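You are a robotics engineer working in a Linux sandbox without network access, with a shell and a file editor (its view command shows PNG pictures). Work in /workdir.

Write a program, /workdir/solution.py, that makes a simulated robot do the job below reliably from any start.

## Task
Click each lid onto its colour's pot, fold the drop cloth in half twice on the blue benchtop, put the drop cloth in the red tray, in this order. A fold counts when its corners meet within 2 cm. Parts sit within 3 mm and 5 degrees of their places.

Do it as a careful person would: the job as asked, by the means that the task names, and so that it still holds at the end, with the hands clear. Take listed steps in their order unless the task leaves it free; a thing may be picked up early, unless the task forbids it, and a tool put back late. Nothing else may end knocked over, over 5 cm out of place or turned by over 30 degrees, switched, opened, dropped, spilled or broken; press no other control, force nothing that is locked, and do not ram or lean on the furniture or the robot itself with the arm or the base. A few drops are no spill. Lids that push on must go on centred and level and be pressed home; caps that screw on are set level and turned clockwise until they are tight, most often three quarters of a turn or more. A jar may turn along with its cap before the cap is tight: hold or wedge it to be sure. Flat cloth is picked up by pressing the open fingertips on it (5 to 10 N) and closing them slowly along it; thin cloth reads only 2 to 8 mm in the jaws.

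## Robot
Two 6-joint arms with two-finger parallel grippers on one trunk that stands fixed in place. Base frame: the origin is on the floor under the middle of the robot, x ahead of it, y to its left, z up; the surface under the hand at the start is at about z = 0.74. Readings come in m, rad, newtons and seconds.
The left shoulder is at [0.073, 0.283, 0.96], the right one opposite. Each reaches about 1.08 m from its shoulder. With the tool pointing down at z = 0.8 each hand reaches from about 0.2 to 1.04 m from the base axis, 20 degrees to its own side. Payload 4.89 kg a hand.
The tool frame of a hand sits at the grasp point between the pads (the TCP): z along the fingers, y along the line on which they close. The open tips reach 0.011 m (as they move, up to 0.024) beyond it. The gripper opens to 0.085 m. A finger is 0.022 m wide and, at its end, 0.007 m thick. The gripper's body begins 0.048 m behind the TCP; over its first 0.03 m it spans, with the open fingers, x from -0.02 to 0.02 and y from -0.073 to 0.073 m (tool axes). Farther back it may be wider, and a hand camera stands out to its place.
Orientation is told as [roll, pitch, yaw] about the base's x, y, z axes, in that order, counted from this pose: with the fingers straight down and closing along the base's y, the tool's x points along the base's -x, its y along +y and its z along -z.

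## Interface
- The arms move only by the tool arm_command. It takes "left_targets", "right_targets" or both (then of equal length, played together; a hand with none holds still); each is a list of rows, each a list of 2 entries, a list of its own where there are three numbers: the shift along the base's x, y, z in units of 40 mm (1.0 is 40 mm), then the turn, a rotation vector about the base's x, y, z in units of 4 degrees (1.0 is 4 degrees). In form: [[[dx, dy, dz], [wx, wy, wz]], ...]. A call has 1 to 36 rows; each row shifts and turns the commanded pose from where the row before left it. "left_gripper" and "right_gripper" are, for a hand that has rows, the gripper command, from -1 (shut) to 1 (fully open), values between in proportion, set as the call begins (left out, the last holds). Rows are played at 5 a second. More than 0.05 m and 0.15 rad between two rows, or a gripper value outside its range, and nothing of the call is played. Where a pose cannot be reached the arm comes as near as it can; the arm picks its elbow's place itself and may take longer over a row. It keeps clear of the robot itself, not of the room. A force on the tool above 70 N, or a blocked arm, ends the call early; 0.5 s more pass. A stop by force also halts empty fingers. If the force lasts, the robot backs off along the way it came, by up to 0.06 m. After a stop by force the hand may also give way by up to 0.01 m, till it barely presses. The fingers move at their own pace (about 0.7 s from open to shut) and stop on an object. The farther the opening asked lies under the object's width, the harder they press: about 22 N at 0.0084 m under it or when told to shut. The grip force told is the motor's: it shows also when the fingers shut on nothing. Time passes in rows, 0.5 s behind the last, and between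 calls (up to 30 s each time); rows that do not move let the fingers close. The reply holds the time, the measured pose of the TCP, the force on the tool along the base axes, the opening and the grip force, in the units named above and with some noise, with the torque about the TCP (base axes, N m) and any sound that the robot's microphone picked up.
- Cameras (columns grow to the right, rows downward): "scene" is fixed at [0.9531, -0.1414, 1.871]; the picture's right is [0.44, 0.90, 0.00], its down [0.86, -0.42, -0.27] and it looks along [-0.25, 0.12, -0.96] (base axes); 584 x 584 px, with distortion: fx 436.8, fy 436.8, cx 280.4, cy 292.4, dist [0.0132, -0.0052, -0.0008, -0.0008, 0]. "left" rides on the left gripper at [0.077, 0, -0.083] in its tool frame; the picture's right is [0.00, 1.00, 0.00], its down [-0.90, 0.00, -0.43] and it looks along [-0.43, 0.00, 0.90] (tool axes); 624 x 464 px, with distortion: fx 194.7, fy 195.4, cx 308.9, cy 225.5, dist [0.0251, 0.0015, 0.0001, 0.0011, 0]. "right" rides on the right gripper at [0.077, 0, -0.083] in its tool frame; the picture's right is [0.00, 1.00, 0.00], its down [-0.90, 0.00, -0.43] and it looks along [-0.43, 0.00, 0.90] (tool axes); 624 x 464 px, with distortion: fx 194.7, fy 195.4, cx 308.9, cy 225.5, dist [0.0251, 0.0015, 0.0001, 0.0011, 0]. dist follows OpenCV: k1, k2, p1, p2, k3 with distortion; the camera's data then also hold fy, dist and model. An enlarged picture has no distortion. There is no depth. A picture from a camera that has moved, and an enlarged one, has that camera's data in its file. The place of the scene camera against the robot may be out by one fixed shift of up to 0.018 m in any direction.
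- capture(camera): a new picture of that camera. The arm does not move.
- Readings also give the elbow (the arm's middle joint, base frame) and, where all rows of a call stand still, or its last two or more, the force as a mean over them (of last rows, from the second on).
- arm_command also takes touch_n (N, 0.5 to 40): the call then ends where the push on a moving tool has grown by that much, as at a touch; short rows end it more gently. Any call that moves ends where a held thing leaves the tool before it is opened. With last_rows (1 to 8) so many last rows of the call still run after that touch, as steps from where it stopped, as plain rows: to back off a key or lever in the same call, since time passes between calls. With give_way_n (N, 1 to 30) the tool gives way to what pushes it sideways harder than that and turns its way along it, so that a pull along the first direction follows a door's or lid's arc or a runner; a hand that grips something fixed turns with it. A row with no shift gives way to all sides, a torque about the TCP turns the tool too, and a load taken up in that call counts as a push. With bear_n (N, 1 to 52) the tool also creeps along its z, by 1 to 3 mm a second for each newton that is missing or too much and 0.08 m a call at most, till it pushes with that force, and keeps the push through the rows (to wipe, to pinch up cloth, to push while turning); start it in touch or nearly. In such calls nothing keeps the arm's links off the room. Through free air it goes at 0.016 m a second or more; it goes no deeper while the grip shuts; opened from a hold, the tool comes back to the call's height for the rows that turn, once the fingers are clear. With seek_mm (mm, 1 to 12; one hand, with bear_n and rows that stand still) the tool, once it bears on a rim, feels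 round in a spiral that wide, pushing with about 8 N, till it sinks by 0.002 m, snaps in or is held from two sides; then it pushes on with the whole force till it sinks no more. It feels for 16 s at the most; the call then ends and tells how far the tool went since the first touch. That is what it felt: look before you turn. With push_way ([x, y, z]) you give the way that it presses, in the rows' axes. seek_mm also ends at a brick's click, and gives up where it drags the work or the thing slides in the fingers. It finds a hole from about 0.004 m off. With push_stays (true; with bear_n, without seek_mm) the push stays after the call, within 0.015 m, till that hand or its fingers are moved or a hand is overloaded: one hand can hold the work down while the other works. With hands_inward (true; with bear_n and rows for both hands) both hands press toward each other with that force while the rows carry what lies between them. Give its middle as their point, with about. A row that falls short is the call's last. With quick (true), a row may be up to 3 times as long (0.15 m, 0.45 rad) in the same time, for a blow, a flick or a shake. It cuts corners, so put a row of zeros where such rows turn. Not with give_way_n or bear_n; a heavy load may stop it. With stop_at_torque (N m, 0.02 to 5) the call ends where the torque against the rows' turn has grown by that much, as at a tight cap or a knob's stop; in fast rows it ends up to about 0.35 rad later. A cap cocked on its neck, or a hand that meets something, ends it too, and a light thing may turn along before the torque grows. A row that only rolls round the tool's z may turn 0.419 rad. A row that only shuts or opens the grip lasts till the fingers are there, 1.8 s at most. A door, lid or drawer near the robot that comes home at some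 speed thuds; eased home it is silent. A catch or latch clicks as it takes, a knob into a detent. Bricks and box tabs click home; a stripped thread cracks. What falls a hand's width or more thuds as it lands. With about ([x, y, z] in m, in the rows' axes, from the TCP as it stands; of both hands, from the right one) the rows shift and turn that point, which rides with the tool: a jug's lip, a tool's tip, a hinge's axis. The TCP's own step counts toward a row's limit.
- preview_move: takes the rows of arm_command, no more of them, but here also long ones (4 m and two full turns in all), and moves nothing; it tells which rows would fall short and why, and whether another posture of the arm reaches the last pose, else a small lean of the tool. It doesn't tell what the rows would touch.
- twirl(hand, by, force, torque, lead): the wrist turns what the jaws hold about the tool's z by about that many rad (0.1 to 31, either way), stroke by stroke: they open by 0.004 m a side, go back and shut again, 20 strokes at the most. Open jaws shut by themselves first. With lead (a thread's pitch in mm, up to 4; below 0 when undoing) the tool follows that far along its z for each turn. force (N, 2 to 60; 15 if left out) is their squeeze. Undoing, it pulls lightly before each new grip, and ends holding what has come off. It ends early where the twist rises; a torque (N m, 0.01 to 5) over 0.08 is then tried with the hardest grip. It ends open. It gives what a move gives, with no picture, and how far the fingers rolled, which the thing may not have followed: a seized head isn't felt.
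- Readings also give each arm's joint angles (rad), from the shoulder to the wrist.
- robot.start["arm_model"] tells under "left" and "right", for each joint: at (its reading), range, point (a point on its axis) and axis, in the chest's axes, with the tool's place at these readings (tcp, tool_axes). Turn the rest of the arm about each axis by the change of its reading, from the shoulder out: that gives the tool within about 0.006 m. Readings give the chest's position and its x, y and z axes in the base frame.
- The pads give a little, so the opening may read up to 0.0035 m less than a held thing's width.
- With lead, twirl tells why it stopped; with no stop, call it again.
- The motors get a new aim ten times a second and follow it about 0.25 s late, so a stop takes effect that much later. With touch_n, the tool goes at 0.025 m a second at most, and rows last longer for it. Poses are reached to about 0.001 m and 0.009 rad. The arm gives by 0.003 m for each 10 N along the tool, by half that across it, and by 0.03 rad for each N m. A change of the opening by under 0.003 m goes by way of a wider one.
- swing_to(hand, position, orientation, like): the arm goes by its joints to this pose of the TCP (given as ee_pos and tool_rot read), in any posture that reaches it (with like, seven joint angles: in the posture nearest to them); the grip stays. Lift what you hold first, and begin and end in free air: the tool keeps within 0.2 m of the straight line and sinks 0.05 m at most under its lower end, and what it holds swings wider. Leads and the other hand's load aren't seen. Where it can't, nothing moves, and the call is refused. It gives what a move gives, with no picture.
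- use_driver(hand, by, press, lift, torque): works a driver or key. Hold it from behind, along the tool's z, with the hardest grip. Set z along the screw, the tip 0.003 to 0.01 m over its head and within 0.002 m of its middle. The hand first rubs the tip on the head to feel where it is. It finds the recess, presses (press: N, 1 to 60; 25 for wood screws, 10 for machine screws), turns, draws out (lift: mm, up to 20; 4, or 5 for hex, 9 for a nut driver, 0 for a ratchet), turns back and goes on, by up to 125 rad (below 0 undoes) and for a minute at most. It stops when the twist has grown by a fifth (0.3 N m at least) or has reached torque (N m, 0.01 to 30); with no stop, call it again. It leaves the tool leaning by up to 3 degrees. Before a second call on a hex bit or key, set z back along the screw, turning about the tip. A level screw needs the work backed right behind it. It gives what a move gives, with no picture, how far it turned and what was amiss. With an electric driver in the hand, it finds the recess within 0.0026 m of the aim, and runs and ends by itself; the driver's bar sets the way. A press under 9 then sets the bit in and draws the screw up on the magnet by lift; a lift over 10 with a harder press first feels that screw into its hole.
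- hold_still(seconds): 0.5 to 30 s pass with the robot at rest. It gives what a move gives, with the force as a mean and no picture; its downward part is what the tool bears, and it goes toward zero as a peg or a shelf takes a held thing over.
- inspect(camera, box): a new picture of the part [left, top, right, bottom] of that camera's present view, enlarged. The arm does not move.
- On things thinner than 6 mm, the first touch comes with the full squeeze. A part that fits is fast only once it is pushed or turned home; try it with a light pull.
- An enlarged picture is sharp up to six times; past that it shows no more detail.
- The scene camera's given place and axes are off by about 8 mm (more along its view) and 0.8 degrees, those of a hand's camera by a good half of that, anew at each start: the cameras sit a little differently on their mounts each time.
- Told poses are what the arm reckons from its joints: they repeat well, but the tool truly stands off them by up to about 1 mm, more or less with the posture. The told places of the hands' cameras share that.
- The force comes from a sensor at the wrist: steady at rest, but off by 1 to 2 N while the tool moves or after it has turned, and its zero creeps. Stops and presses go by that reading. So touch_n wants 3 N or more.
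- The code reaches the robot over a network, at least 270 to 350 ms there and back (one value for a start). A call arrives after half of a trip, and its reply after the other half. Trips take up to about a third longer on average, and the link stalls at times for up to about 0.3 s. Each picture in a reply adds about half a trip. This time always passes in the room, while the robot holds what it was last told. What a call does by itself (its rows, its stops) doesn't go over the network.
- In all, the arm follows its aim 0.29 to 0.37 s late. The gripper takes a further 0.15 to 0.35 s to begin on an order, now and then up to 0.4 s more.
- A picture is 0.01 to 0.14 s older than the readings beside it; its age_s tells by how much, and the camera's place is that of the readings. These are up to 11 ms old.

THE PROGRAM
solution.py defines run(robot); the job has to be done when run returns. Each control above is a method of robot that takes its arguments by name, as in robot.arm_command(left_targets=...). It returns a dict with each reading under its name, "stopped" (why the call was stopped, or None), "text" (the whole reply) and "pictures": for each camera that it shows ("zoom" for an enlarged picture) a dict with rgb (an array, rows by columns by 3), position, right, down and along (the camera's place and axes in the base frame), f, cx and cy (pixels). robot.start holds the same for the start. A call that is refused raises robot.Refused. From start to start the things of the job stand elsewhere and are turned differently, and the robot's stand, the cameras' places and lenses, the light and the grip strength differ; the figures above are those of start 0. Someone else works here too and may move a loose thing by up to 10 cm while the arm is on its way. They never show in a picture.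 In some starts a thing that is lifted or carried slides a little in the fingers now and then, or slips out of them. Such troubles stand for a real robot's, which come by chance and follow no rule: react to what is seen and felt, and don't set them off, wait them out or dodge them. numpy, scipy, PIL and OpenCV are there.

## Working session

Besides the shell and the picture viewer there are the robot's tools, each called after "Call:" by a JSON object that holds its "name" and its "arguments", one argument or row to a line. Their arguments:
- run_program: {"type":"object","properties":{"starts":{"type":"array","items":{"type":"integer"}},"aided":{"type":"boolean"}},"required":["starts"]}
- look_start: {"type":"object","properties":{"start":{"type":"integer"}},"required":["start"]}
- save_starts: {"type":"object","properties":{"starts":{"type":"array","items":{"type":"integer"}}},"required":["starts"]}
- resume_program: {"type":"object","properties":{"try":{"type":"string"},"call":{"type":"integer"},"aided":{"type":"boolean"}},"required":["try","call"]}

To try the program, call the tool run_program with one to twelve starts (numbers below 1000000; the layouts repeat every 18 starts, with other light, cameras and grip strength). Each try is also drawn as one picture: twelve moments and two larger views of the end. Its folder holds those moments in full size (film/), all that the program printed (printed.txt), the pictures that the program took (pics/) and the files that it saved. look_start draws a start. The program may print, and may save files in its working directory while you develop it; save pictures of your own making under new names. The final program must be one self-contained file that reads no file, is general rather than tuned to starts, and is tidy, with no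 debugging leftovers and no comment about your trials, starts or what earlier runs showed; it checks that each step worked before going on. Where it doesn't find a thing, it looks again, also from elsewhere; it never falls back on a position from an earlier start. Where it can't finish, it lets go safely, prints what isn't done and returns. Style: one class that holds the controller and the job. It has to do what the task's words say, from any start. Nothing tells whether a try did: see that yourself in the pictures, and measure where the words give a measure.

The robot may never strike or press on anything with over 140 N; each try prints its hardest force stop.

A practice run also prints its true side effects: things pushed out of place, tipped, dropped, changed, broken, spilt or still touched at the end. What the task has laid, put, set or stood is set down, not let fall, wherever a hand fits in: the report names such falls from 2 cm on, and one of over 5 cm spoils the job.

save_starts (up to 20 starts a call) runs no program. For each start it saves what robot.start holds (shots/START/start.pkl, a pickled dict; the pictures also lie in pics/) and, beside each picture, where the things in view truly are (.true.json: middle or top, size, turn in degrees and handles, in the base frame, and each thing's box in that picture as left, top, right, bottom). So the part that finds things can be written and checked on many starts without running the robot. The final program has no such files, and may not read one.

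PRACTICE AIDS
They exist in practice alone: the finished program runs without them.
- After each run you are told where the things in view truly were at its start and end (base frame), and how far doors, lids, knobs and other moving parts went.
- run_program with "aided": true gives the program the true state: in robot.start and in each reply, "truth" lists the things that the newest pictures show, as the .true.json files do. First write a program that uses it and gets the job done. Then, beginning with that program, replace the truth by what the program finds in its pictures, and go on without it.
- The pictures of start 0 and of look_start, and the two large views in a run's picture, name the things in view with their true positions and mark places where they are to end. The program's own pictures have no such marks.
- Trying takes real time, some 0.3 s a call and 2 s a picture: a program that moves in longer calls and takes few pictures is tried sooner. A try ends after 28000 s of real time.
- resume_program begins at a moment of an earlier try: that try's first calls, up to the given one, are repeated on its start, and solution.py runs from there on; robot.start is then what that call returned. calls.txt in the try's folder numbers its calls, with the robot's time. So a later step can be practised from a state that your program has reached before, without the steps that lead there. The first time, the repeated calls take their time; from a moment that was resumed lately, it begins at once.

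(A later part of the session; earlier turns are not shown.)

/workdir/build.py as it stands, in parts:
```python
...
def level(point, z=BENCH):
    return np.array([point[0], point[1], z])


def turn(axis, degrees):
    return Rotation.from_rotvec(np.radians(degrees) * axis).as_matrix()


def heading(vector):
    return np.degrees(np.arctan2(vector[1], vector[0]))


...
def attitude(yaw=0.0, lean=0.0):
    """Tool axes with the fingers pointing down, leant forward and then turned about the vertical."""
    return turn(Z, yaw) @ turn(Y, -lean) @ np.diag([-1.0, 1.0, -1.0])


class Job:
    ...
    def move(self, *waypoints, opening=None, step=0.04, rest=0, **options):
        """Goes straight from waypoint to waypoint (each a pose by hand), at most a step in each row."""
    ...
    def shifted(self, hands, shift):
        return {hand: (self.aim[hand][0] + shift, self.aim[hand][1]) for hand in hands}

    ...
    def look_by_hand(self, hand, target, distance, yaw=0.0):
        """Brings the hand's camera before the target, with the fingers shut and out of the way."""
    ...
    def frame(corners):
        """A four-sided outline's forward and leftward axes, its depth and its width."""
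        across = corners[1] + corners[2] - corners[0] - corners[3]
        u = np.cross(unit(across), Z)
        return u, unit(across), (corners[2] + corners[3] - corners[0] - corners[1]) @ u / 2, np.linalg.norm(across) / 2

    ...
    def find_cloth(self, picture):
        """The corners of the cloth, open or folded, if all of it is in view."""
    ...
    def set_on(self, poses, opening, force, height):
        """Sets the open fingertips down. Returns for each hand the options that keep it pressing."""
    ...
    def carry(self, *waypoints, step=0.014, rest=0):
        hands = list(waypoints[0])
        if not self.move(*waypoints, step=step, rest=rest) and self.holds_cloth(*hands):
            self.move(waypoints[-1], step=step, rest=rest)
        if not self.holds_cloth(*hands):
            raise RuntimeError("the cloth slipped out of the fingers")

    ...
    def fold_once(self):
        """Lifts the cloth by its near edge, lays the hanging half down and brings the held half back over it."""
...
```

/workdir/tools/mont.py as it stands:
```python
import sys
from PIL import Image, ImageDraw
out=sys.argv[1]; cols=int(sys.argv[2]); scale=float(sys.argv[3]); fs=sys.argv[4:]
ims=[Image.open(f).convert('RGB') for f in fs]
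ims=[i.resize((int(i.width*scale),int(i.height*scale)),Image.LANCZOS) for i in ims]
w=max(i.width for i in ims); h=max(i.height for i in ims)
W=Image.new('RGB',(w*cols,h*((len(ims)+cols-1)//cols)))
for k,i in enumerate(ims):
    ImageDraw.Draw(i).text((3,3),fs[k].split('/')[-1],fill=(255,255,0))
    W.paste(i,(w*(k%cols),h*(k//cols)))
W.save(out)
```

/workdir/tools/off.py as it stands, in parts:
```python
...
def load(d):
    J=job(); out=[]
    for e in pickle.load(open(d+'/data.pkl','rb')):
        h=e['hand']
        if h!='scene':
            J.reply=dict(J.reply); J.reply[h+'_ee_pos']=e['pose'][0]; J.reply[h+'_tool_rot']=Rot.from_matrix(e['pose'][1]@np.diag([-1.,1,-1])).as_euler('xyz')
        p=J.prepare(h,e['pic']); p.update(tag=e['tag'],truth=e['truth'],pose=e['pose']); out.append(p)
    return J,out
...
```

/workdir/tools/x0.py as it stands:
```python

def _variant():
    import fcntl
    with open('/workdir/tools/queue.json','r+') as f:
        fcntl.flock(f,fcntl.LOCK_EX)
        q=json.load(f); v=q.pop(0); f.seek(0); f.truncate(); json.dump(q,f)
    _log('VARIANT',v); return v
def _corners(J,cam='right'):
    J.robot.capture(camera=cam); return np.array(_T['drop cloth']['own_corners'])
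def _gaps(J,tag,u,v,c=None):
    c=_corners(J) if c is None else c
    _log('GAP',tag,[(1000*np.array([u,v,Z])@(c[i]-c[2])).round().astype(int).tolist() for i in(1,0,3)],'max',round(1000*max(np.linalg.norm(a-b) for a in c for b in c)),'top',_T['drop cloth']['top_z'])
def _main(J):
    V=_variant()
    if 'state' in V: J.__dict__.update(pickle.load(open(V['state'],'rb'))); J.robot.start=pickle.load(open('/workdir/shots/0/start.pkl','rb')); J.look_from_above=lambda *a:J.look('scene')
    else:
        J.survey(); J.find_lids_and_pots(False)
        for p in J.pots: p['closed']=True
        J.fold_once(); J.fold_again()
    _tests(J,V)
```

```bash
cd /workdir && sed -n 58,70p runs/026_start2/calls.txt | cut -c1-160; for r in 025_start9 024_start2 022_start2 023_start6 025_start1; do echo $r; awk '/=> fold_once/,/=> fold_again/' runs/$r/log.txt | sed -n '7,20p' | cut -c1-130; done
```

```text
58 117.1 s arm_command
59 118.5 s arm_command
60 120.6 s arm_command
61 122.4 s arm_command
62 125.3 s arm_command
63 125.7 s capture
64 126.2 s preview_move
65 129.3 s arm_command
66 129.7 s capture
67 133.0 s arm_command
68 134.6 s arm_command
69 137.2 s arm_command
70 137.5 s preview_move
025_start9
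63 123.2  r n4 [0.7049, 0.0347, 0.7723] F[0.1, 0.6, -0.5] op 0.0053 
=> pinch True 
64 126.2  r n10 [0.7049, -0.0369, 0.8498] F[0.1, 0.3, -0.4] op 0.0053 
65 capture right CLOTH [[648, -19, 105], [642, -333, 5], [643, -334, 1], [656, -14, 98]] top 0.845
=> bare_share 1.0 
67 130.1  r n10 [0.7042, -0.1756, 0.9139] F[-0.1, -0.3, 0.0] op 0.0053 
68 capture right CLOTH [[645, -158, 169], [642, -333, 5], [643, -334, 1], [652, -152, 163]] top 0.909
69 133.8  r n11 [0.7039, -0.3059, 0.7888] F[0.2, -1.3, 0.6] op 0.0053 
70 135.6  r n1 [0.7039, -0.3058, 0.7888] F[0.1, -0.9, 0.5] op 0.0352 
71 138.3  r n9 [0.7037, -0.3461, 0.8484] F[0.4, -0.9, -0.4] op 0.0352 
73 141.9  r n8 [0.6895, -0.2387, 1.0142] F[-0.3, 0.2, -0.2] op 0.0000 
74 inspect right CLOTH [[642, -349, 7], [638, -332, 2], [643, -334, 1], [646, -347, 11]] top 0.759
=> find_cloth [[0.6392, -0.3524], [0.6432, -0.1453], [0.8005, -0.1471], [0.7945, -0.3531]] 
=> fold_again None call 74 01:13:25
024_start2
61 122.0  r n4 [0.7014, 0.0423, 0.7725] F[0.0, 0.1, 0.3] op 0.0044 
=> pinch True 
62 125.0  r n10 [0.6999, -0.0289, 0.8499] F[0.2, 0.5, 0.2] op 0.0044 
63 capture right CLOTH [[645, -11, 108], [638, -324, 2], [643, -326, 1], [654, -6, 96]] top 0.848
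=> bare_share 1.0 
65 128.8  r n10 [0.6977, -0.1665, 0.9131] F[0.5, 0.6, -0.4] op 0.0044 
66 capture right CLOTH [[639, -154, 170], [638, -324, 2], [643, -326, 1], [649, -143, 159]] top 0.913
67 132.5  r n11 [0.6963, -0.2959, 0.7877] F[0.9, 0.2, 0.3] op 0.0044 
68 134.1  r n1 [0.6963, -0.2958, 0.7879] F[0.8, 0.5, 0.2] op 0.0356 
69 136.8  r n9 [0.6955, -0.3355, 0.8481] F[1.5, 0.4, 0.1] op 0.0356 
71 140.3  r n8 [0.6823, -0.2285, 1.0141] F[0.1, 0.2, 0.9] op 0.0000 
72 inspect right CLOTH [[636, -341, 7], [635, -323, 1], [643, -326, 1], [641, -333, 13]] top 0.764
=> find_cloth [[0.6326, -0.3446], [0.6397, -0.1343], [0.7941, -0.1395], [0.7881, -0.3459]] 
=> fold_again None call 72 00:57:25
022_start2
61 123.0  r n4 [0.7006, 0.0449, 0.7721] F[-0.1, 0.1, -0.3] op 0.0052 
=> pinch True 
62 125.9  r n10 [0.7009, -0.0271, 0.849] F[0.1, 0.5, 0.3] op 0.0052 
63 capture right CLOTH [[645, -11, 107], [639, -320, 2], [645, -324, 1], [651, -5, 99]] top 0.847
=> bare_share 1.0 
65 129.7  r n10 [0.6999, -0.1652, 0.9131] F[1.0, 0.2, 0.0] op 0.0052 
66 capture right CLOTH [[642, -151, 170], [639, -320, 2], [645, -324, 1], [648, -143, 164]] top 0.91
67 133.4  r n11 [0.6988, -0.2937, 0.7878] F[0.6, -0.3, -0.1] op 0.0052 
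68 135.2  r n1 [0.6989, -0.2936, 0.7879] F[0.6, -0.2, 0.2] op 0.0352 
69 137.9  r n9 [0.6981, -0.3331, 0.8476] F[0.2, 0.5, -0.1] op 0.0352 
71 141.2  r n8 [0.684, -0.2265, 1.0129] F[0.0, 0.3, 0.7] op 0.0000 
72 inspect right CLOTH [[639, -333, 7], [636, -319, 1], [645, -324, 1], [639, -328, 11]] top 0.761
=> find_cloth [[0.6347, -0.3357], [0.6404, -0.1284], [0.7967, -0.1325], [0.791, -0.3387]] 
=> fold_again None call 72 00:26:07
023_start6
64 123.9  r n4 [0.7557, 0.1036, 0.7726] F[0.2, -0.5, -0.4] op 0.0048 
=> pinch True 
65 126.8  r n10 [0.7563, 0.0323, 0.8495] F[-0.5, 0.0, 0.1] op 0.0048 
66 capture right CLOTH [[701, 50, 107], [695, -262, 4], [698, -266, 1], [708, 55, 101]] top 0.847
=> bare_share 1.0 
68 130.7  r n10 [0.7559, -0.1034, 0.9114] F[-0.1, 0.7, 0.1] op 0.0048 
69 capture right CLOTH [[697, -91, 168], [695, -262, 4], [698, -266, 1], [704, -81, 160]] top 0.908
70 134.3  r n11 [0.7673, -0.2304, 0.7882] F[0.0, 0.9, 0.9] op 0.0044 
71 136.1  r n1 [0.7674, -0.2305, 0.7882] F[0.0, 1.1, 0.8] op 0.0355 
72 138.9  r n9 [0.7674, -0.2707, 0.8479] F[0.1, 0.6, -0.1] op 0.0355 
74 142.5  r n8 [0.7513, -0.1647, 1.0136] F[0.2, 0.0, -0.2] op 0.0000 
75 inspect right CLOTH [[715, -279, 8], [692, -262, 1], [698, -266, 1], [714, -272, 11]] top 0.762
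=> find_cloth [[0.6953, -0.2805], [0.692, -0.0736], [0.8502, -0.0642], [0.8601, -0.2637]] 
=> fold_again None call 75 00:41:17
025_start1
61 121.2  r n4 [0.7003, 0.125, 0.7731] F[-0.1, 1.6, 0.2] op 0.0057 
=> pinch True 
62 124.1  r n10 [0.7019, 0.0537, 0.8495] F[0.1, 0.8, 0.0] op 0.0052 
63 capture right CLOTH [[649, 70, 107], [645, -242, 4], [646, -243, 1], [657, 75, 99]] top 0.847
=> bare_share 1.0 
65 127.8  r n10 [0.7055, -0.0831, 0.9116] F[0.7, 0.0, -0.2] op 0.0052 
66 capture right CLOTH [[650, -69, 169], [645, -242, 4], [646, -243, 1], [657, -61, 162]] top 0.909
67 131.3  r n11 [0.7088, -0.2082, 0.7875] F[0.9, -0.4, 0.5] op 0.0052 
68 133.4  r n1 [0.7088, -0.2081, 0.7875] F[1.2, 0.1, 0.8] op 0.0351 
69 136.2  r n9 [0.7095, -0.2482, 0.8479] F[-0.3, -0.2, 0.5] op 0.0351 
71 139.5  r n8 [0.6917, -0.1415, 1.0134] F[0.7, 1.0, -0.7] op 0.0000 
72 inspect right CLOTH [[656, -251, 9], [642, -241, 2], [646, -243, 1], [657, -245, 12]] top 0.762
=> find_cloth [[0.6469, -0.253], [0.6418, -0.0486], [0.7981, -0.0414], [0.806, -0.2427]] 
=> fold_again None call 72 01:13:42
```

```bash
cd /workdir && ./py tools/mont.py /tmp/m.png 2 1.0 runs/026_start2/pics/081_right.png runs/026_start2/pics/084_right.png $(ls runs/026_start1/pics/*_right.png | sed -n 2,3p) && echo ok
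```

```text
ok
```

View /tmp/m.png

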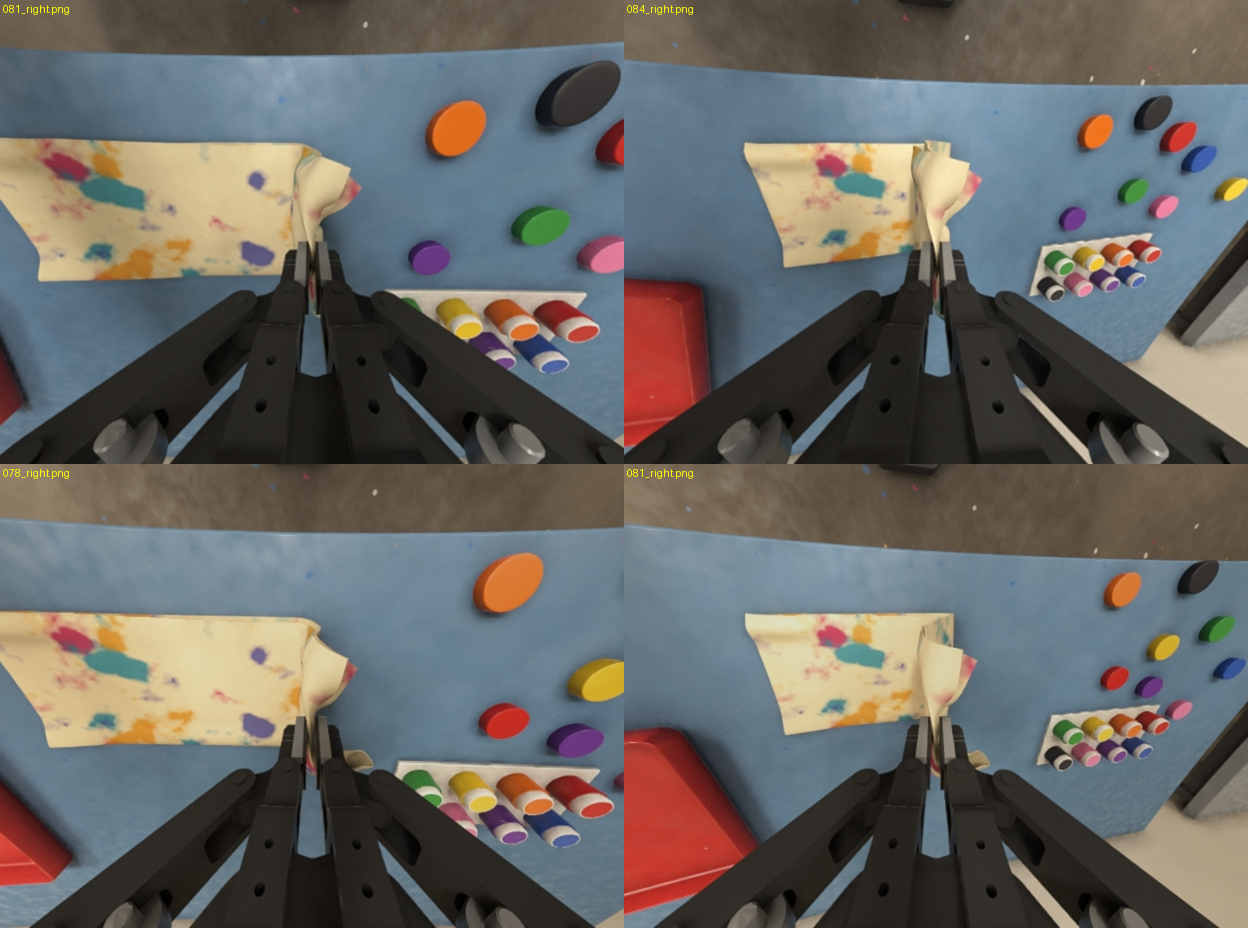

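```bash
cd /workdir && cat > tools/x4.py <<'E'

def _main(J):
    V=_variant(); d='/workdir/runs/'+V['run']
    J.__dict__.update(pickle.load(open(d+'/fold_once.pkl','rb')))
    hand=V.get('hand','right'); u,v,depth,width=J.frame(J.cloth); inside=.04
    start=level(J.aim[hand][0]+0.07*v); roll=V['roll']; h=V['h']
    way=J.cloth[0]-J.cloth[1]+(inside+.004+.0155+.0155+V.get('dv',0))*v
    poses=[(start+way*(0.25*(1-np.cos(np.pi*t))+0.5*t)+Z*(0.012+(h-.012)*t+0.42*np.linalg.norm(way)*np.sin(np.pi*t)),
            turn(u,roll*np.interp(t,(0.3,0.8),(0,1)))@attitude(heading(u))) for t in np.arange(.36,1.01,.04)]
    J.carry(*({hand:p} for p in poses),step=.025,rest=1)
    def snap(): J.robot.inspect(camera=hand,box=[150,60,470,300])
    snap()
    for op,dv,dz in V['steps']:
        J.move(J.shifted([hand],dv*v+dz*Z),opening=op,step=.012); snap()
    J.find_cloth(J.look_by_hand('right',J.cloth[0]+.07*u+.1*v,.3)); _gaps(J,'end',u,v,np.array(_T['drop cloth']['own_corners']))
E
./mk tools/dev.py tools/x0.py tools/x4.py
python3 - <<'E'
import json
json.dump([{'run':'026_start2','roll':40,'h':.02,'steps':[[.035,0,0],[.035,-.015,.003],[.035,-.015,.003],[.035,-.02,.05]]}]*1,open('/workdir/tools/queue.json','w'))
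E
```

```text
884 solution.py
```

Call:
{"name": "resume_program", "arguments": {
  "try": "026_start2",
  "call": 62,
  "aided": true
}}

```text
start 2: the program ran to its end; ended at 143 s after 13 calls; force stops 0; side effects: none; picture: runs/027_start2/film.png
truly, at the start (base frame, m): red pot lid middle [0.639, 0.242, 0.746], turned -157.0 degrees; orange pot lid middle [0.628, 0.095, 0.746], turned -38.0 degrees; yellow pot lid middle [0.73, 0.422, 0.746], turned 99.0 degrees; green pot lid middle [0.717, 0.207, 0.746], turned -4.0 degrees; blue pot lid middle [0.673, 0.307, 0.746], turned 178.0 degrees; purple pot lid middle [0.757, 0.108, 0.746], turned 43.0 degrees; pink pot lid middle [0.751, 0.289, 0.746], turned -94.0 degrees; black pot lid middle [0.608, 0.177, 0.746], turned 8.0 degrees; drop cloth middle [0.8, -0.178, 0.741], its own corners [[0.637, 0.01, 0.741], [0.665, -0.386, 0.741], [0.961, -0.362, 0.741], [0.934, 0.024, 0.741]], 100% lying open; blue benchtop top [0.935, -0.15, 0.74], turned 0.0 degrees; cloth tray top [0.89, -0.566, 0.744], turned -109.0 degrees; paint pot set middle [0.865, 0.185, 0.758], turned -90.0 degrees
truly, at the end (base frame, m): red pot lid middle [0.639, 0.242, 0.746], turned -157.0 degrees; orange pot lid middle [0.628, 0.095, 0.746], turned -38.0 degrees; yellow pot lid middle [0.73, 0.422, 0.746], turned 99.0 degrees; green pot lid middle [0.717, 0.207, 0.746], turned -4.0 degrees; blue pot lid middle [0.673, 0.307, 0.746], turned 178.0 degrees; purple pot lid middle [0.757, 0.108, 0.746], turned 43.0 degrees; pink pot lid middle [0.751, 0.289, 0.746], turned -94.0 degrees; black pot lid middle [0.608, 0.177, 0.746], turned 8.0 degrees; drop cloth middle [0.705, -0.229, 0.745], its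 own corners [[0.634, -0.327, 0.754], [0.631, -0.32, 0.741], [0.641, -0.324, 0.741], [0.634, -0.318, 0.759]], 26% lying open; blue benchtop top [0.935, -0.15, 0.74], turned 0.0 degrees; cloth tray top [0.89, -0.566, 0.744], turned -109.0 degrees; red tray middle [0.89, -0.566, 0.755], turned -109.0 degrees
```

```bash
cd /workdir; cut -c1-170 runs/027_start2/log.txt; ./py tools/mont.py /tmp/m.png 3 0.75 $(ls runs/027_start2/pics/*zoom.png | tail -6)
```

```text
START 01:41:38
VARIANT {'run': '026_start2', 'roll': 40, 'h': 0.02, 'steps': [[0.035, 0, 0], [0.035, -0.015, 0.003], [0.035, -0.015, 0.003], [0.035, -0.02, 0.05]]}
1 130.3  r n20 [0.6942, -0.2986, 0.7786] F[2.1, 0.1, -0.6] op 0.0032 
2 inspect right CLOTH [[635, -283, 40], [631, -320, 1], [641, -324, 1], [646, -271, 43]] top 0.8
3 132.4  r n1 [0.6942, -0.2985, 0.7788] F[2.0, 0.0, -0.3] op 0.0352 
4 inspect right CLOTH [[636, -325, 21], [632, -320, 1], [641, -324, 1], [636, -303, 38]] top 0.778
5 134.2  r n2 [0.6935, -0.3125, 0.7819] F[2.1, 0.2, -0.6] op 0.0352 
6 inspect right CLOTH [[634, -327, 15], [631, -320, 1], [641, -324, 1], [635, -312, 28]] top 0.768
7 136.1  r n2 [0.6934, -0.3277, 0.7848] F[2.0, -0.2, -0.9] op 0.0352 
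8 inspect right CLOTH [[634, -327, 14], [631, -320, 1], [641, -324, 1], [634, -318, 19]] top 0.766
9 138.6  r n5 [0.6935, -0.3485, 0.8345] F[1.7, -0.3, -1.1] op 0.0352 
10 inspect right CLOTH [[634, -327, 14], [631, -320, 1], [641, -324, 1], [634, -318, 19]] top 0.766
11 preview every row is in reach
12 142.8  r n9 [0.6938, -0.2417, 0.9572] F[0.2, -0.2, 0.6] op 0.0000 
13 inspect right CLOTH [[634, -327, 14], [631, -320, 1], [641, -324, 1], [634, -318, 19]] top 0.766
=> find_cloth [[0.6277, -0.3297], [0.6343, -0.1235], [0.7914, -0.1266], [0.7838, -0.3328]] 
GAP end [[-10, 4, 0], [-7, -3, 13], [-7, 6, 18]] max 20 top 0.766
END 01:42:25
```

View /tmp/m.png

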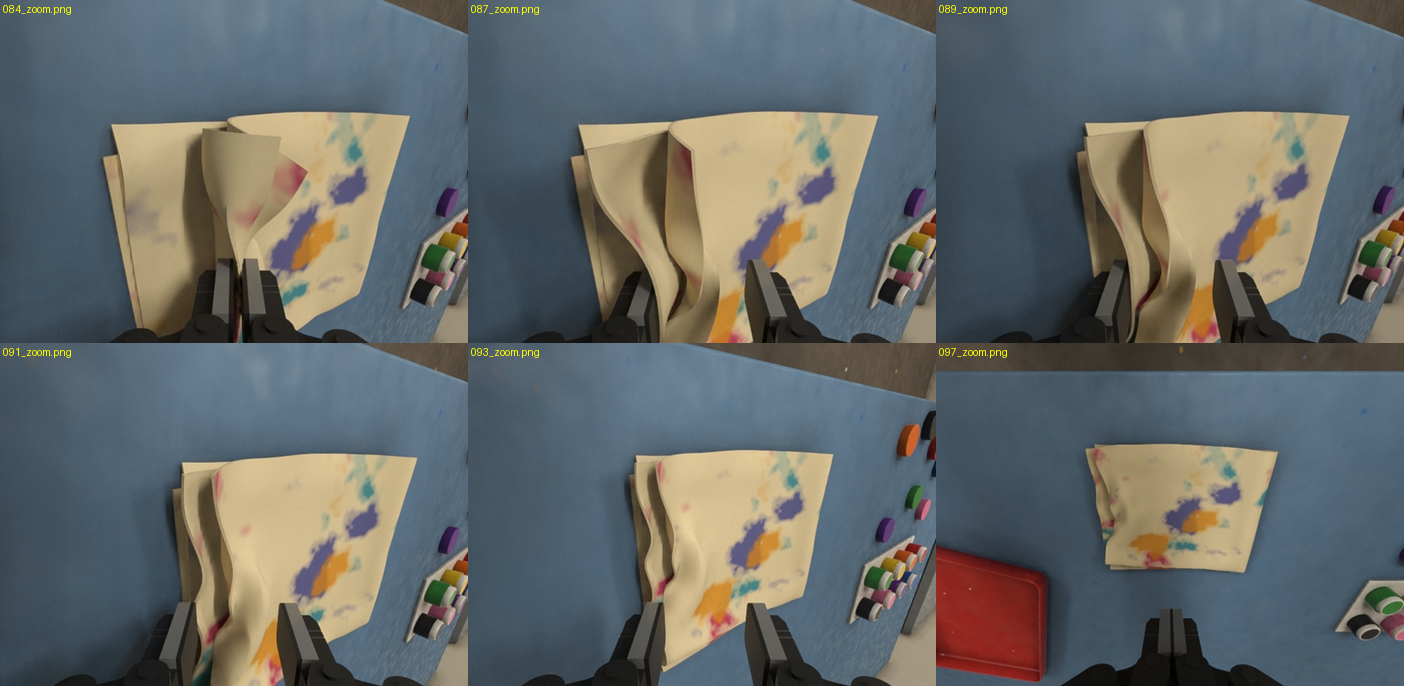

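```bash
cd /workdir && python3 - <<'E'
s=open('tools/x4.py').read()
s=s.replace("def snap(): J.robot","def snap():\n        if V.get('pics'): J.robot")
s+='''    for du,dv,yaw,op,f in V.get('pats',[]):
        J.set_on({hand:(J.cloth[0]+du*u+(dv+.0155)*v,attitude(heading(u)+yaw))},op,f,.008)
        J.move(J.shifted([hand],.05*Z),step=.015); J.move({hand:(level(J.aim[hand][0],.82),J.aim[hand][1])}); _gaps(J,'pat',u,v)
'''
open('tools/x4.py','w').write(s)
import json
st=[[.035,0,0],[.035,-.035,.006],[.035,-.015,.05]]
json.dump([{'run':'026_start2','roll':40,'h':.02,'steps':st,'pats':[[.04,.02,-90,.04,12],[.02,.025,0,.025,12]]},
{'run':'026_start2','roll':20,'h':.018,'steps':[[.035,0,0],[.035,-.02,.003],[.035,-.025,.003],[.035,-.015,.05]],'pics':1,'pats':[[.03,.028,0,.025,12]]},
{'run':'026_start2','roll':0,'h':.018,'steps':[[.035,0,0],[.035,-.02,.003],[.035,-.025,.003],[.035,-.015,.05]],'pics':1,'pats':[[.03,.03,-90,.025,20]]},
],open('/workdir/tools/queue.json','w'))
E
./mk tools/dev.py tools/x0.py tools/x4.py
```

```text
888 solution.py
```

Call:
{"name": "resume_program", "arguments": {
  "try": "026_start2",
  "call": 62,
  "aided": true
}}

```text
start 2: the program ran to its end; ended at 166 s after 21 calls; force stops 0; side effects: none; picture: runs/028_start2/film.png
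truly, at the start (base frame, m): red pot lid middle [0.639, 0.242, 0.746], turned -157.0 degrees; orange pot lid middle [0.628, 0.095, 0.746], turned -38.0 degrees; yellow pot lid middle [0.73, 0.422, 0.746], turned 99.0 degrees; green pot lid middle [0.717, 0.207, 0.746], turned -4.0 degrees; blue pot lid middle [0.673, 0.307, 0.746], turned 178.0 degrees; purple pot lid middle [0.757, 0.108, 0.746], turned 43.0 degrees; pink pot lid middle [0.751, 0.289, 0.746], turned -94.0 degrees; black pot lid middle [0.608, 0.177, 0.746], turned 8.0 degrees; drop cloth middle [0.8, -0.178, 0.741], its own corners [[0.637, 0.01, 0.741], [0.665, -0.386, 0.741], [0.961, -0.362, 0.741], [0.934, 0.024, 0.741]], 100% lying open; blue benchtop top [0.935, -0.15, 0.74], turned 0.0 degrees; cloth tray top [0.89, -0.566, 0.744], turned -109.0 degrees; paint pot set middle [0.865, 0.185, 0.758], turned -90.0 degrees
truly, at the end (base frame, m): red pot lid middle [0.639, 0.242, 0.746], turned -157.0 degrees; orange pot lid middle [0.628, 0.095, 0.746], turned -38.0 degrees; yellow pot lid middle [0.73, 0.422, 0.746], turned 99.0 degrees; green pot lid middle [0.717, 0.207, 0.746], turned -4.0 degrees; blue pot lid middle [0.673, 0.307, 0.746], turned 178.0 degrees; purple pot lid middle [0.757, 0.108, 0.746], turned 43.0 degrees; pink pot lid middle [0.751, 0.289, 0.746], turned -94.0 degrees; black pot lid middle [0.608, 0.177, 0.746], turned 8.0 degrees; drop cloth middle [0.705, -0.229, 0.744], its own corners [[0.633, -0.327, 0.749], [0.631, -0.32, 0.741], [0.641, -0.324, 0.741], [0.632, -0.32, 0.752]], 27% lying open; blue benchtop top [0.935, -0.15, 0.74], turned 0.0 degrees; cloth tray top [0.89, -0.566, 0.744], turned -109.0 degrees; red tray middle [0.89, -0.566, 0.755], turned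 -109.0 degrees
```

Call:
{"name": "resume_program", "arguments": {
  "try": "026_start2",
  "call": 62,
  "aided": true
}}

```text
start 2: the program ran to its end; ended at 155 s after 20 calls; force stops 0; side effects: none; picture: runs/029_start2/film.png
truly, at the start (base frame, m): red pot lid middle [0.639, 0.242, 0.746], turned -157.0 degrees; orange pot lid middle [0.628, 0.095, 0.746], turned -38.0 degrees; yellow pot lid middle [0.73, 0.422, 0.746], turned 99.0 degrees; green pot lid middle [0.717, 0.207, 0.746], turned -4.0 degrees; blue pot lid middle [0.673, 0.307, 0.746], turned 178.0 degrees; purple pot lid middle [0.757, 0.108, 0.746], turned 43.0 degrees; pink pot lid middle [0.751, 0.289, 0.746], turned -94.0 degrees; black pot lid middle [0.608, 0.177, 0.746], turned 8.0 degrees; drop cloth middle [0.8, -0.178, 0.741], its own corners [[0.637, 0.01, 0.741], [0.665, -0.386, 0.741], [0.961, -0.362, 0.741], [0.934, 0.024, 0.741]], 100% lying open; blue benchtop top [0.935, -0.15, 0.74], turned 0.0 degrees; cloth tray top [0.89, -0.566, 0.744], turned -109.0 degrees; paint pot set middle [0.865, 0.185, 0.758], turned -90.0 degrees
truly, at the end (base frame, m): red pot lid middle [0.639, 0.242, 0.746], turned -157.0 degrees; orange pot lid middle [0.628, 0.095, 0.746], turned -38.0 degrees; yellow pot lid middle [0.73, 0.422, 0.746], turned 99.0 degrees; green pot lid middle [0.717, 0.207, 0.746], turned -4.0 degrees; blue pot lid middle [0.673, 0.307, 0.746], turned 178.0 degrees; purple pot lid middle [0.757, 0.108, 0.746], turned 43.0 degrees; pink pot lid middle [0.751, 0.289, 0.746], turned -94.0 degrees; black pot lid middle [0.608, 0.177, 0.746], turned 8.0 degrees; drop cloth middle [0.705, -0.233, 0.745], its own corners [[0.633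, -0.335, 0.749], [0.631, -0.32, 0.741], [0.641, -0.324, 0.741], [0.636, -0.327, 0.756]], 26% lying open; blue benchtop top [0.935, -0.15, 0.74], turned 0.0 degrees; cloth tray top [0.89, -0.566, 0.744], turned -109.0 degrees; red tray middle [0.89, -0.566, 0.755], turned -109.0 degrees
```

Call:
{"name": "resume_program", "arguments": {
  "try": "026_start2",
  "call": 62,
  "aided": true
}}

```text
start 2: the program ran to its end; ended at 156 s after 20 calls; force stops 0; side effects: none; picture: runs/030_start2/film.png
truly, at the start (base frame, m): red pot lid middle [0.639, 0.242, 0.746], turned -157.0 degrees; orange pot lid middle [0.628, 0.095, 0.746], turned -38.0 degrees; yellow pot lid middle [0.73, 0.422, 0.746], turned 99.0 degrees; green pot lid middle [0.717, 0.207, 0.746], turned -4.0 degrees; blue pot lid middle [0.673, 0.307, 0.746], turned 178.0 degrees; purple pot lid middle [0.757, 0.108, 0.746], turned 43.0 degrees; pink pot lid middle [0.751, 0.289, 0.746], turned -94.0 degrees; black pot lid middle [0.608, 0.177, 0.746], turned 8.0 degrees; drop cloth middle [0.8, -0.178, 0.741], its own corners [[0.637, 0.01, 0.741], [0.665, -0.386, 0.741], [0.961, -0.362, 0.741], [0.934, 0.024, 0.741]], 100% lying open; blue benchtop top [0.935, -0.15, 0.74], turned 0.0 degrees; cloth tray top [0.89, -0.566, 0.744], turned -109.0 degrees; paint pot set middle [0.865, 0.185, 0.758], turned -90.0 degrees
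truly, at the end (base frame, m): red pot lid middle [0.639, 0.242, 0.746], turned -157.0 degrees; orange pot lid middle [0.628, 0.095, 0.746], turned -38.0 degrees; yellow pot lid middle [0.73, 0.422, 0.746], turned 99.0 degrees; green pot lid middle [0.717, 0.207, 0.746], turned -4.0 degrees; blue pot lid middle [0.673, 0.307, 0.746], turned 178.0 degrees; purple pot lid middle [0.757, 0.108, 0.746], turned 43.0 degrees; pink pot lid middle [0.751, 0.289, 0.746], turned -94.0 degrees; black pot lid middle [0.608, 0.177, 0.746], turned 8.0 degrees; drop cloth middle [0.705, -0.238, 0.744], its own corners [[0.631, -0.344, 0.742], [0.631, -0.32, 0.741], [0.641, -0.324, 0.741], [0.633, -0.336, 0.756]], 28% lying open; blue benchtop top [0.935, -0.15, 0.74], turned 0.0 degrees; cloth tray top [0.89, -0.566, 0.744], turned -109.0 degrees; red tray middle [0.89, -0.566, 0.755], turned -109.0 degrees
```

```bash
cd /workdir; for r in 028 029 030; do grep -E "START|END|GAP|bear|inspect" runs/${r}_start2/log.txt | cut -c1-130; done; ./py tools/mont.py /tmp/m.png 4 0.55 $(ls runs/029_start2/pics/*zoom.png | tail -6|head -4) $(ls runs/030_start2/pics/*zoom.png | tail -6|head -4)
```

```text
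START 01:43:22
7 inspect right CLOTH [[634, -327, 14], [631, -320, 1], [641, -324, 1], [634, -318, 19]] top 0.767
GAP end [[-10, 4, 0], [-7, -3, 13], [-7, 6, 18]] max 20 top 0.767
11 149.7 {'bear_n': 10.7} r n2 [0.6736, -0.3063, 0.7662] F[0.7, -0.7, 9.5] op 0.0404 
GAP pat [[-10, 4, 0], [-8, -3, 8], [-8, 4, 12]] max 15 top 0.766
18 162.8 {'bear_n': 13.0} r n2 [0.6526, -0.301, 0.7674] F[-2.5, -0.2, 11.1] op 0.0252 
GAP pat [[-10, 4, 0], [-8, -3, 8], [-9, 4, 11]] max 15 top 0.766
END 01:44:40
START 01:45:14
2 inspect right CLOTH [[635, -278, 37], [631, -320, 1], [641, -324, 1], [641, -268, 25]] top 0.799
4 inspect right CLOTH [[635, -301, 42], [631, -320, 1], [641, -324, 1], [637, -288, 40]] top 0.791
6 inspect right CLOTH [[635, -332, 18], [631, -320, 1], [641, -324, 1], [635, -325, 19]] top 0.77
8 inspect right CLOTH [[634, -334, 13], [631, -320, 1], [641, -324, 1], [635, -325, 19]] top 0.769
10 inspect right CLOTH [[634, -334, 13], [631, -320, 1], [641, -324, 1], [635, -325, 19]] top 0.769
13 inspect right CLOTH [[634, -334, 13], [631, -320, 1], [641, -324, 1], [635, -325, 19]] top 0.769
GAP end [[-10, 4, 0], [-7, -10, 12], [-6, -1, 18]] max 19 top 0.769
17 151.4 {'bear_n': 12.3} r n2 [0.6632, -0.2979, 0.7676] F[-1.5, -0.3, 10.0] op 0.0252 
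GAP pat [[-10, 4, 0], [-8, -11, 8], [-5, -3, 15]] max 17 top 0.769
END 01:46:11
START 01:46:42
2 inspect right CLOTH [[635, -268, 33], [632, -320, 1], [641, -324, 1], [646, -261, 23]] top 0.785
4 inspect right CLOTH [[630, -262, 21], [632, -320, 1], [641, -324, 1], [639, -257, 12]] top 0.784
6 inspect right CLOTH [[644, -299, 48], [631, -320, 1], [641, -324, 1], [645, -296, 46]] top 0.788
8 inspect right CLOTH [[631, -344, 2], [631, -320, 1], [641, -324, 1], [635, -336, 16]] top 0.768
10 inspect right CLOTH [[631, -344, 2], [631, -320, 1], [641, -324, 1], [635, -336, 16]] top 0.768
13 inspect right CLOTH [[631, -344, 2], [631, -320, 1], [641, -324, 1], [635, -336, 16]] top 0.768
GAP end [[-10, 4, 0], [-10, -20, 1], [-6, -12, 15]] max 24 top 0.768
17 152.9 {'bear_n': 18.6} r n2 [0.6633, -0.2962, 0.7672] F[-0.5, -0.9, 17.4] op 0.0256 
GAP pat [[-10, 4, 0], [-10, -20, 1], [-8, -12, 15]] max 24 top 0.766
END 01:47:43
```

View /tmp/m.png

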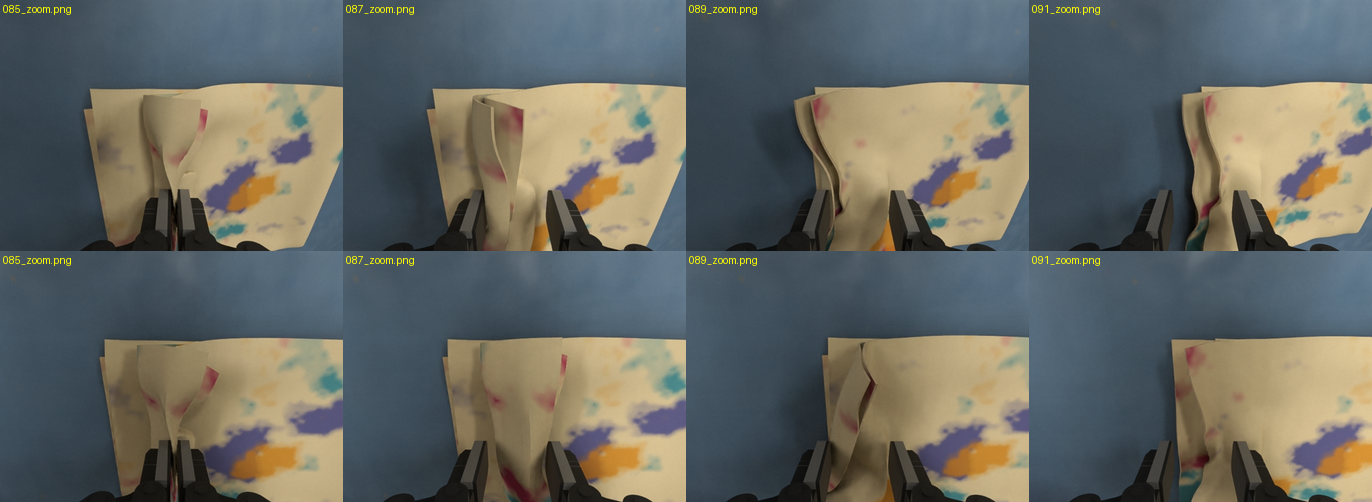

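```bash
cd /workdir && for s in 1 9 6; do awk '/=> fold_again/,0' runs/026_start$s/log.txt | grep -vE "preview" | cut -c1-135 | sed -n '3p;7,11p' ; awk '/=> clamp/,0' runs/026_start$s/log.txt | cut -c1-135; done
```

```text
75 inspect right CLOTH [[643, -244, 10], [636, -241, 2], [641, -243, 1], [644, -240, 12]] top 0.759
78 149.4  r n6 [0.7173, -0.1542, 0.7605] F[0.4, 1.4, 0.3] op 0.0801 
79 150.7 {'bear_n': 8.7} r n2 [0.7178, -0.154, 0.756] F[-0.5, 0.4, 5.4] op 0.0803 
80 158.4 {'bear_n': 8.7} r n34 [0.6423, -0.1248, 0.7553] F[0.6, -6.8, 10.0] op 0.0811 
81 159.8  r n4 [0.6413, -0.1254, 0.7672] F[0.3, -6.4, 1.5] op 0.0801 stopped in row 3 (right hand): the held thing left the tool; the c
83 162.6  r n8 [0.6115, -0.1129, 0.9566] F[0.0, -6.1, 1.6] op 0.0000 
=> clamp 65 
90 178.7  r n22 [0.6666, -0.1038, 1.0181] F[-0.5, -5.5, 1.2] op 0.0044 
92 186.7  r n34 [0.993, -0.4213, 1.0108] F[0.2, -6.1, 0.9] op 0.0044 
93 capture right CLOTH [[994, -369, 271], [974, -371, 262], [970, -376, 262], [998, -368, 269]] top 1.011
=> find_tray [[0.7692, -0.5579], [0.7609, -0.35], [1.0366, -0.339], [1.0449, -0.5469]] 
99 194.6  r n25 [0.816, -0.4321, 0.7876] F[-0.2, -6.3, 2.4] op 0.0044 
100 196.7  r n3 [0.7948, -0.433, 0.7875] F[0.3, -5.5, 2.1] op 0.0533 
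101 198.2  r n3 [0.7949, -0.4329, 0.847] F[0.1, -5.0, 0.9] op 0.0533 
103 203.2  r n15 [0.8723, -0.4476, 1.0122] F[-0.5, 0.6, -0.2] op 0.0000 
104 inspect right CLOTH [[780, -384, 32], [783, -388, 11], [775, -386, 18], [786, -383, 36]] top 0.777
=> find_cloth [[0.7864, -0.5313], [0.7778, -0.3772], [0.9683, -0.3551], [0.9874, -0.513]] 
=> put_in_tray None 
END 01:32:18
77 inspect right CLOTH [[629, -336, 9], [632, -333, 2], [639, -336, 1], [634, -333, 13]] top 0.761
80 154.8  r n6 [0.7115, -0.2526, 0.7603] F[0.3, -0.2, 0.3] op 0.0801 
81 156.2 {'bear_n': 8.2} r n2 [0.7119, -0.2525, 0.7563] F[-1.2, -0.3, 5.3] op 0.0808 
82 163.8 {'bear_n': 8.2} r n33 [0.6417, -0.1601, 0.7557] F[3.9, -0.5, 8.3] op 0.0816 
83 165.2  r n4 [0.6406, -0.1602, 0.7656] F[1.8, 0.9, 0.3] op 0.0801 stopped in row 3 (right hand): the held thing left the tool; the co
85 168.2  r n8 [0.6112, -0.1495, 0.9565] F[2.0, 1.6, -0.2] op 0.0000 
=> clamp 65 
92 185.0  r n22 [0.6646, -0.1299, 1.0238] F[2.0, 0.5, -0.4] op 0.0044 
94 193.5  r n36 [0.9691, -0.5074, 1.0169] F[1.3, 0.9, -0.1] op 0.0044 
95 capture right CLOTH [[974, -457, 273], [955, -466, 264], [959, -470, 267], [980, -460, 271]] top 1.013
=> find_tray [[0.7431, -0.6571], [0.7281, -0.4474], [1.007, -0.4275], [1.0219, -0.6371]] 
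101 201.9  r n26 [0.7826, -0.5211, 0.7875] F[1.5, 0.2, 0.7] op 0.0044 
102 203.5  r n3 [0.762, -0.5226, 0.7877] F[3.3, 0.8, 0.9] op 0.0536 
103 205.1  r n3 [0.7618, -0.5223, 0.8471] F[1.5, 0.4, -0.2] op 0.0536 
105 210.0  r n15 [0.8434, -0.5431, 1.0125] F[-0.2, 0.5, -0.3] op 0.0000 
106 inspect right CLOTH [[749, -476, 27], [747, -482, 18], [741, -488, 18], [756, -477, 28]] top 0.769
=> find_cloth [[0.7577, -0.6317], [0.7393, -0.4732], [0.9437, -0.4505], [0.9599, -0.6073]] 
=> put_in_tray None 
END 01:32:48
78 inspect right CLOTH [[685, -265, 8], [689, -266, 4], [692, -266, 1], [689, -261, 13]] top 0.76
81 156.0  r n6 [0.766, -0.1772, 0.7608] F[-0.2, 0.1, 0.7] op 0.0807 
82 157.4 {'bear_n': 8.4} r n2 [0.7663, -0.1773, 0.7559] F[-1.1, 0.0, 5.5] op 0.0810 
83 165.1 {'bear_n': 8.4} r n33 [0.6937, -0.1463, 0.7559] F[-0.7, 5.4, 7.5] op 0.0807 
84 166.4  r n4 [0.6921, -0.1468, 0.7659] F[-2.5, 4.8, -1.4] op 0.0795 stopped in row 3 (right hand): the held thing left the tool; the 
86 169.3  r n8 [0.6677, -0.1379, 0.9577] F[-3.0, 4.3, -1.3] op 0.0000 
=> clamp 65 
93 185.8  r n21 [0.7141, -0.1194, 1.0148] F[-2.5, 4.9, -1.1] op 0.0041 
95 193.3  r n31 [0.9626, -0.4422, 1.0087] F[-2.4, 5.8, -1.8] op 0.0041 
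96 capture right CLOTH [[962, -393, 264], [947, -402, 259], [948, -405, 258], [975, -395, 263]] top 1.004
=> find_tray [[0.7385, -0.5792], [0.7305, -0.3725], [1.006, -0.3619], [1.014, -0.5686]] 
102 201.6  r n25 [0.788, -0.4476, 0.7889] F[-2.3, 5.7, -0.4] op 0.0041 
103 203.8  r n3 [0.7679, -0.4483, 0.789] F[-1.5, 6.1, -0.2] op 0.0533 
104 205.3  r n3 [0.7673, -0.4487, 0.8492] F[-3.0, 5.9, -1.1] op 0.0533 
106 210.3  r n15 [0.8411, -0.4702, 1.0147] F[-0.2, -0.1, -0.1] op 0.0000 
107 inspect right CLOTH [[766, -398, 10], [757, -404, 6], [758, -407, 5], [773, -399, 13]] top 0.762
=> find_cloth [[0.7704, -0.5519], [0.7573, -0.3946], [0.9662, -0.3799], [0.9762, -0.5353]] 
=> put_in_tray None 
END 01:32:23
```

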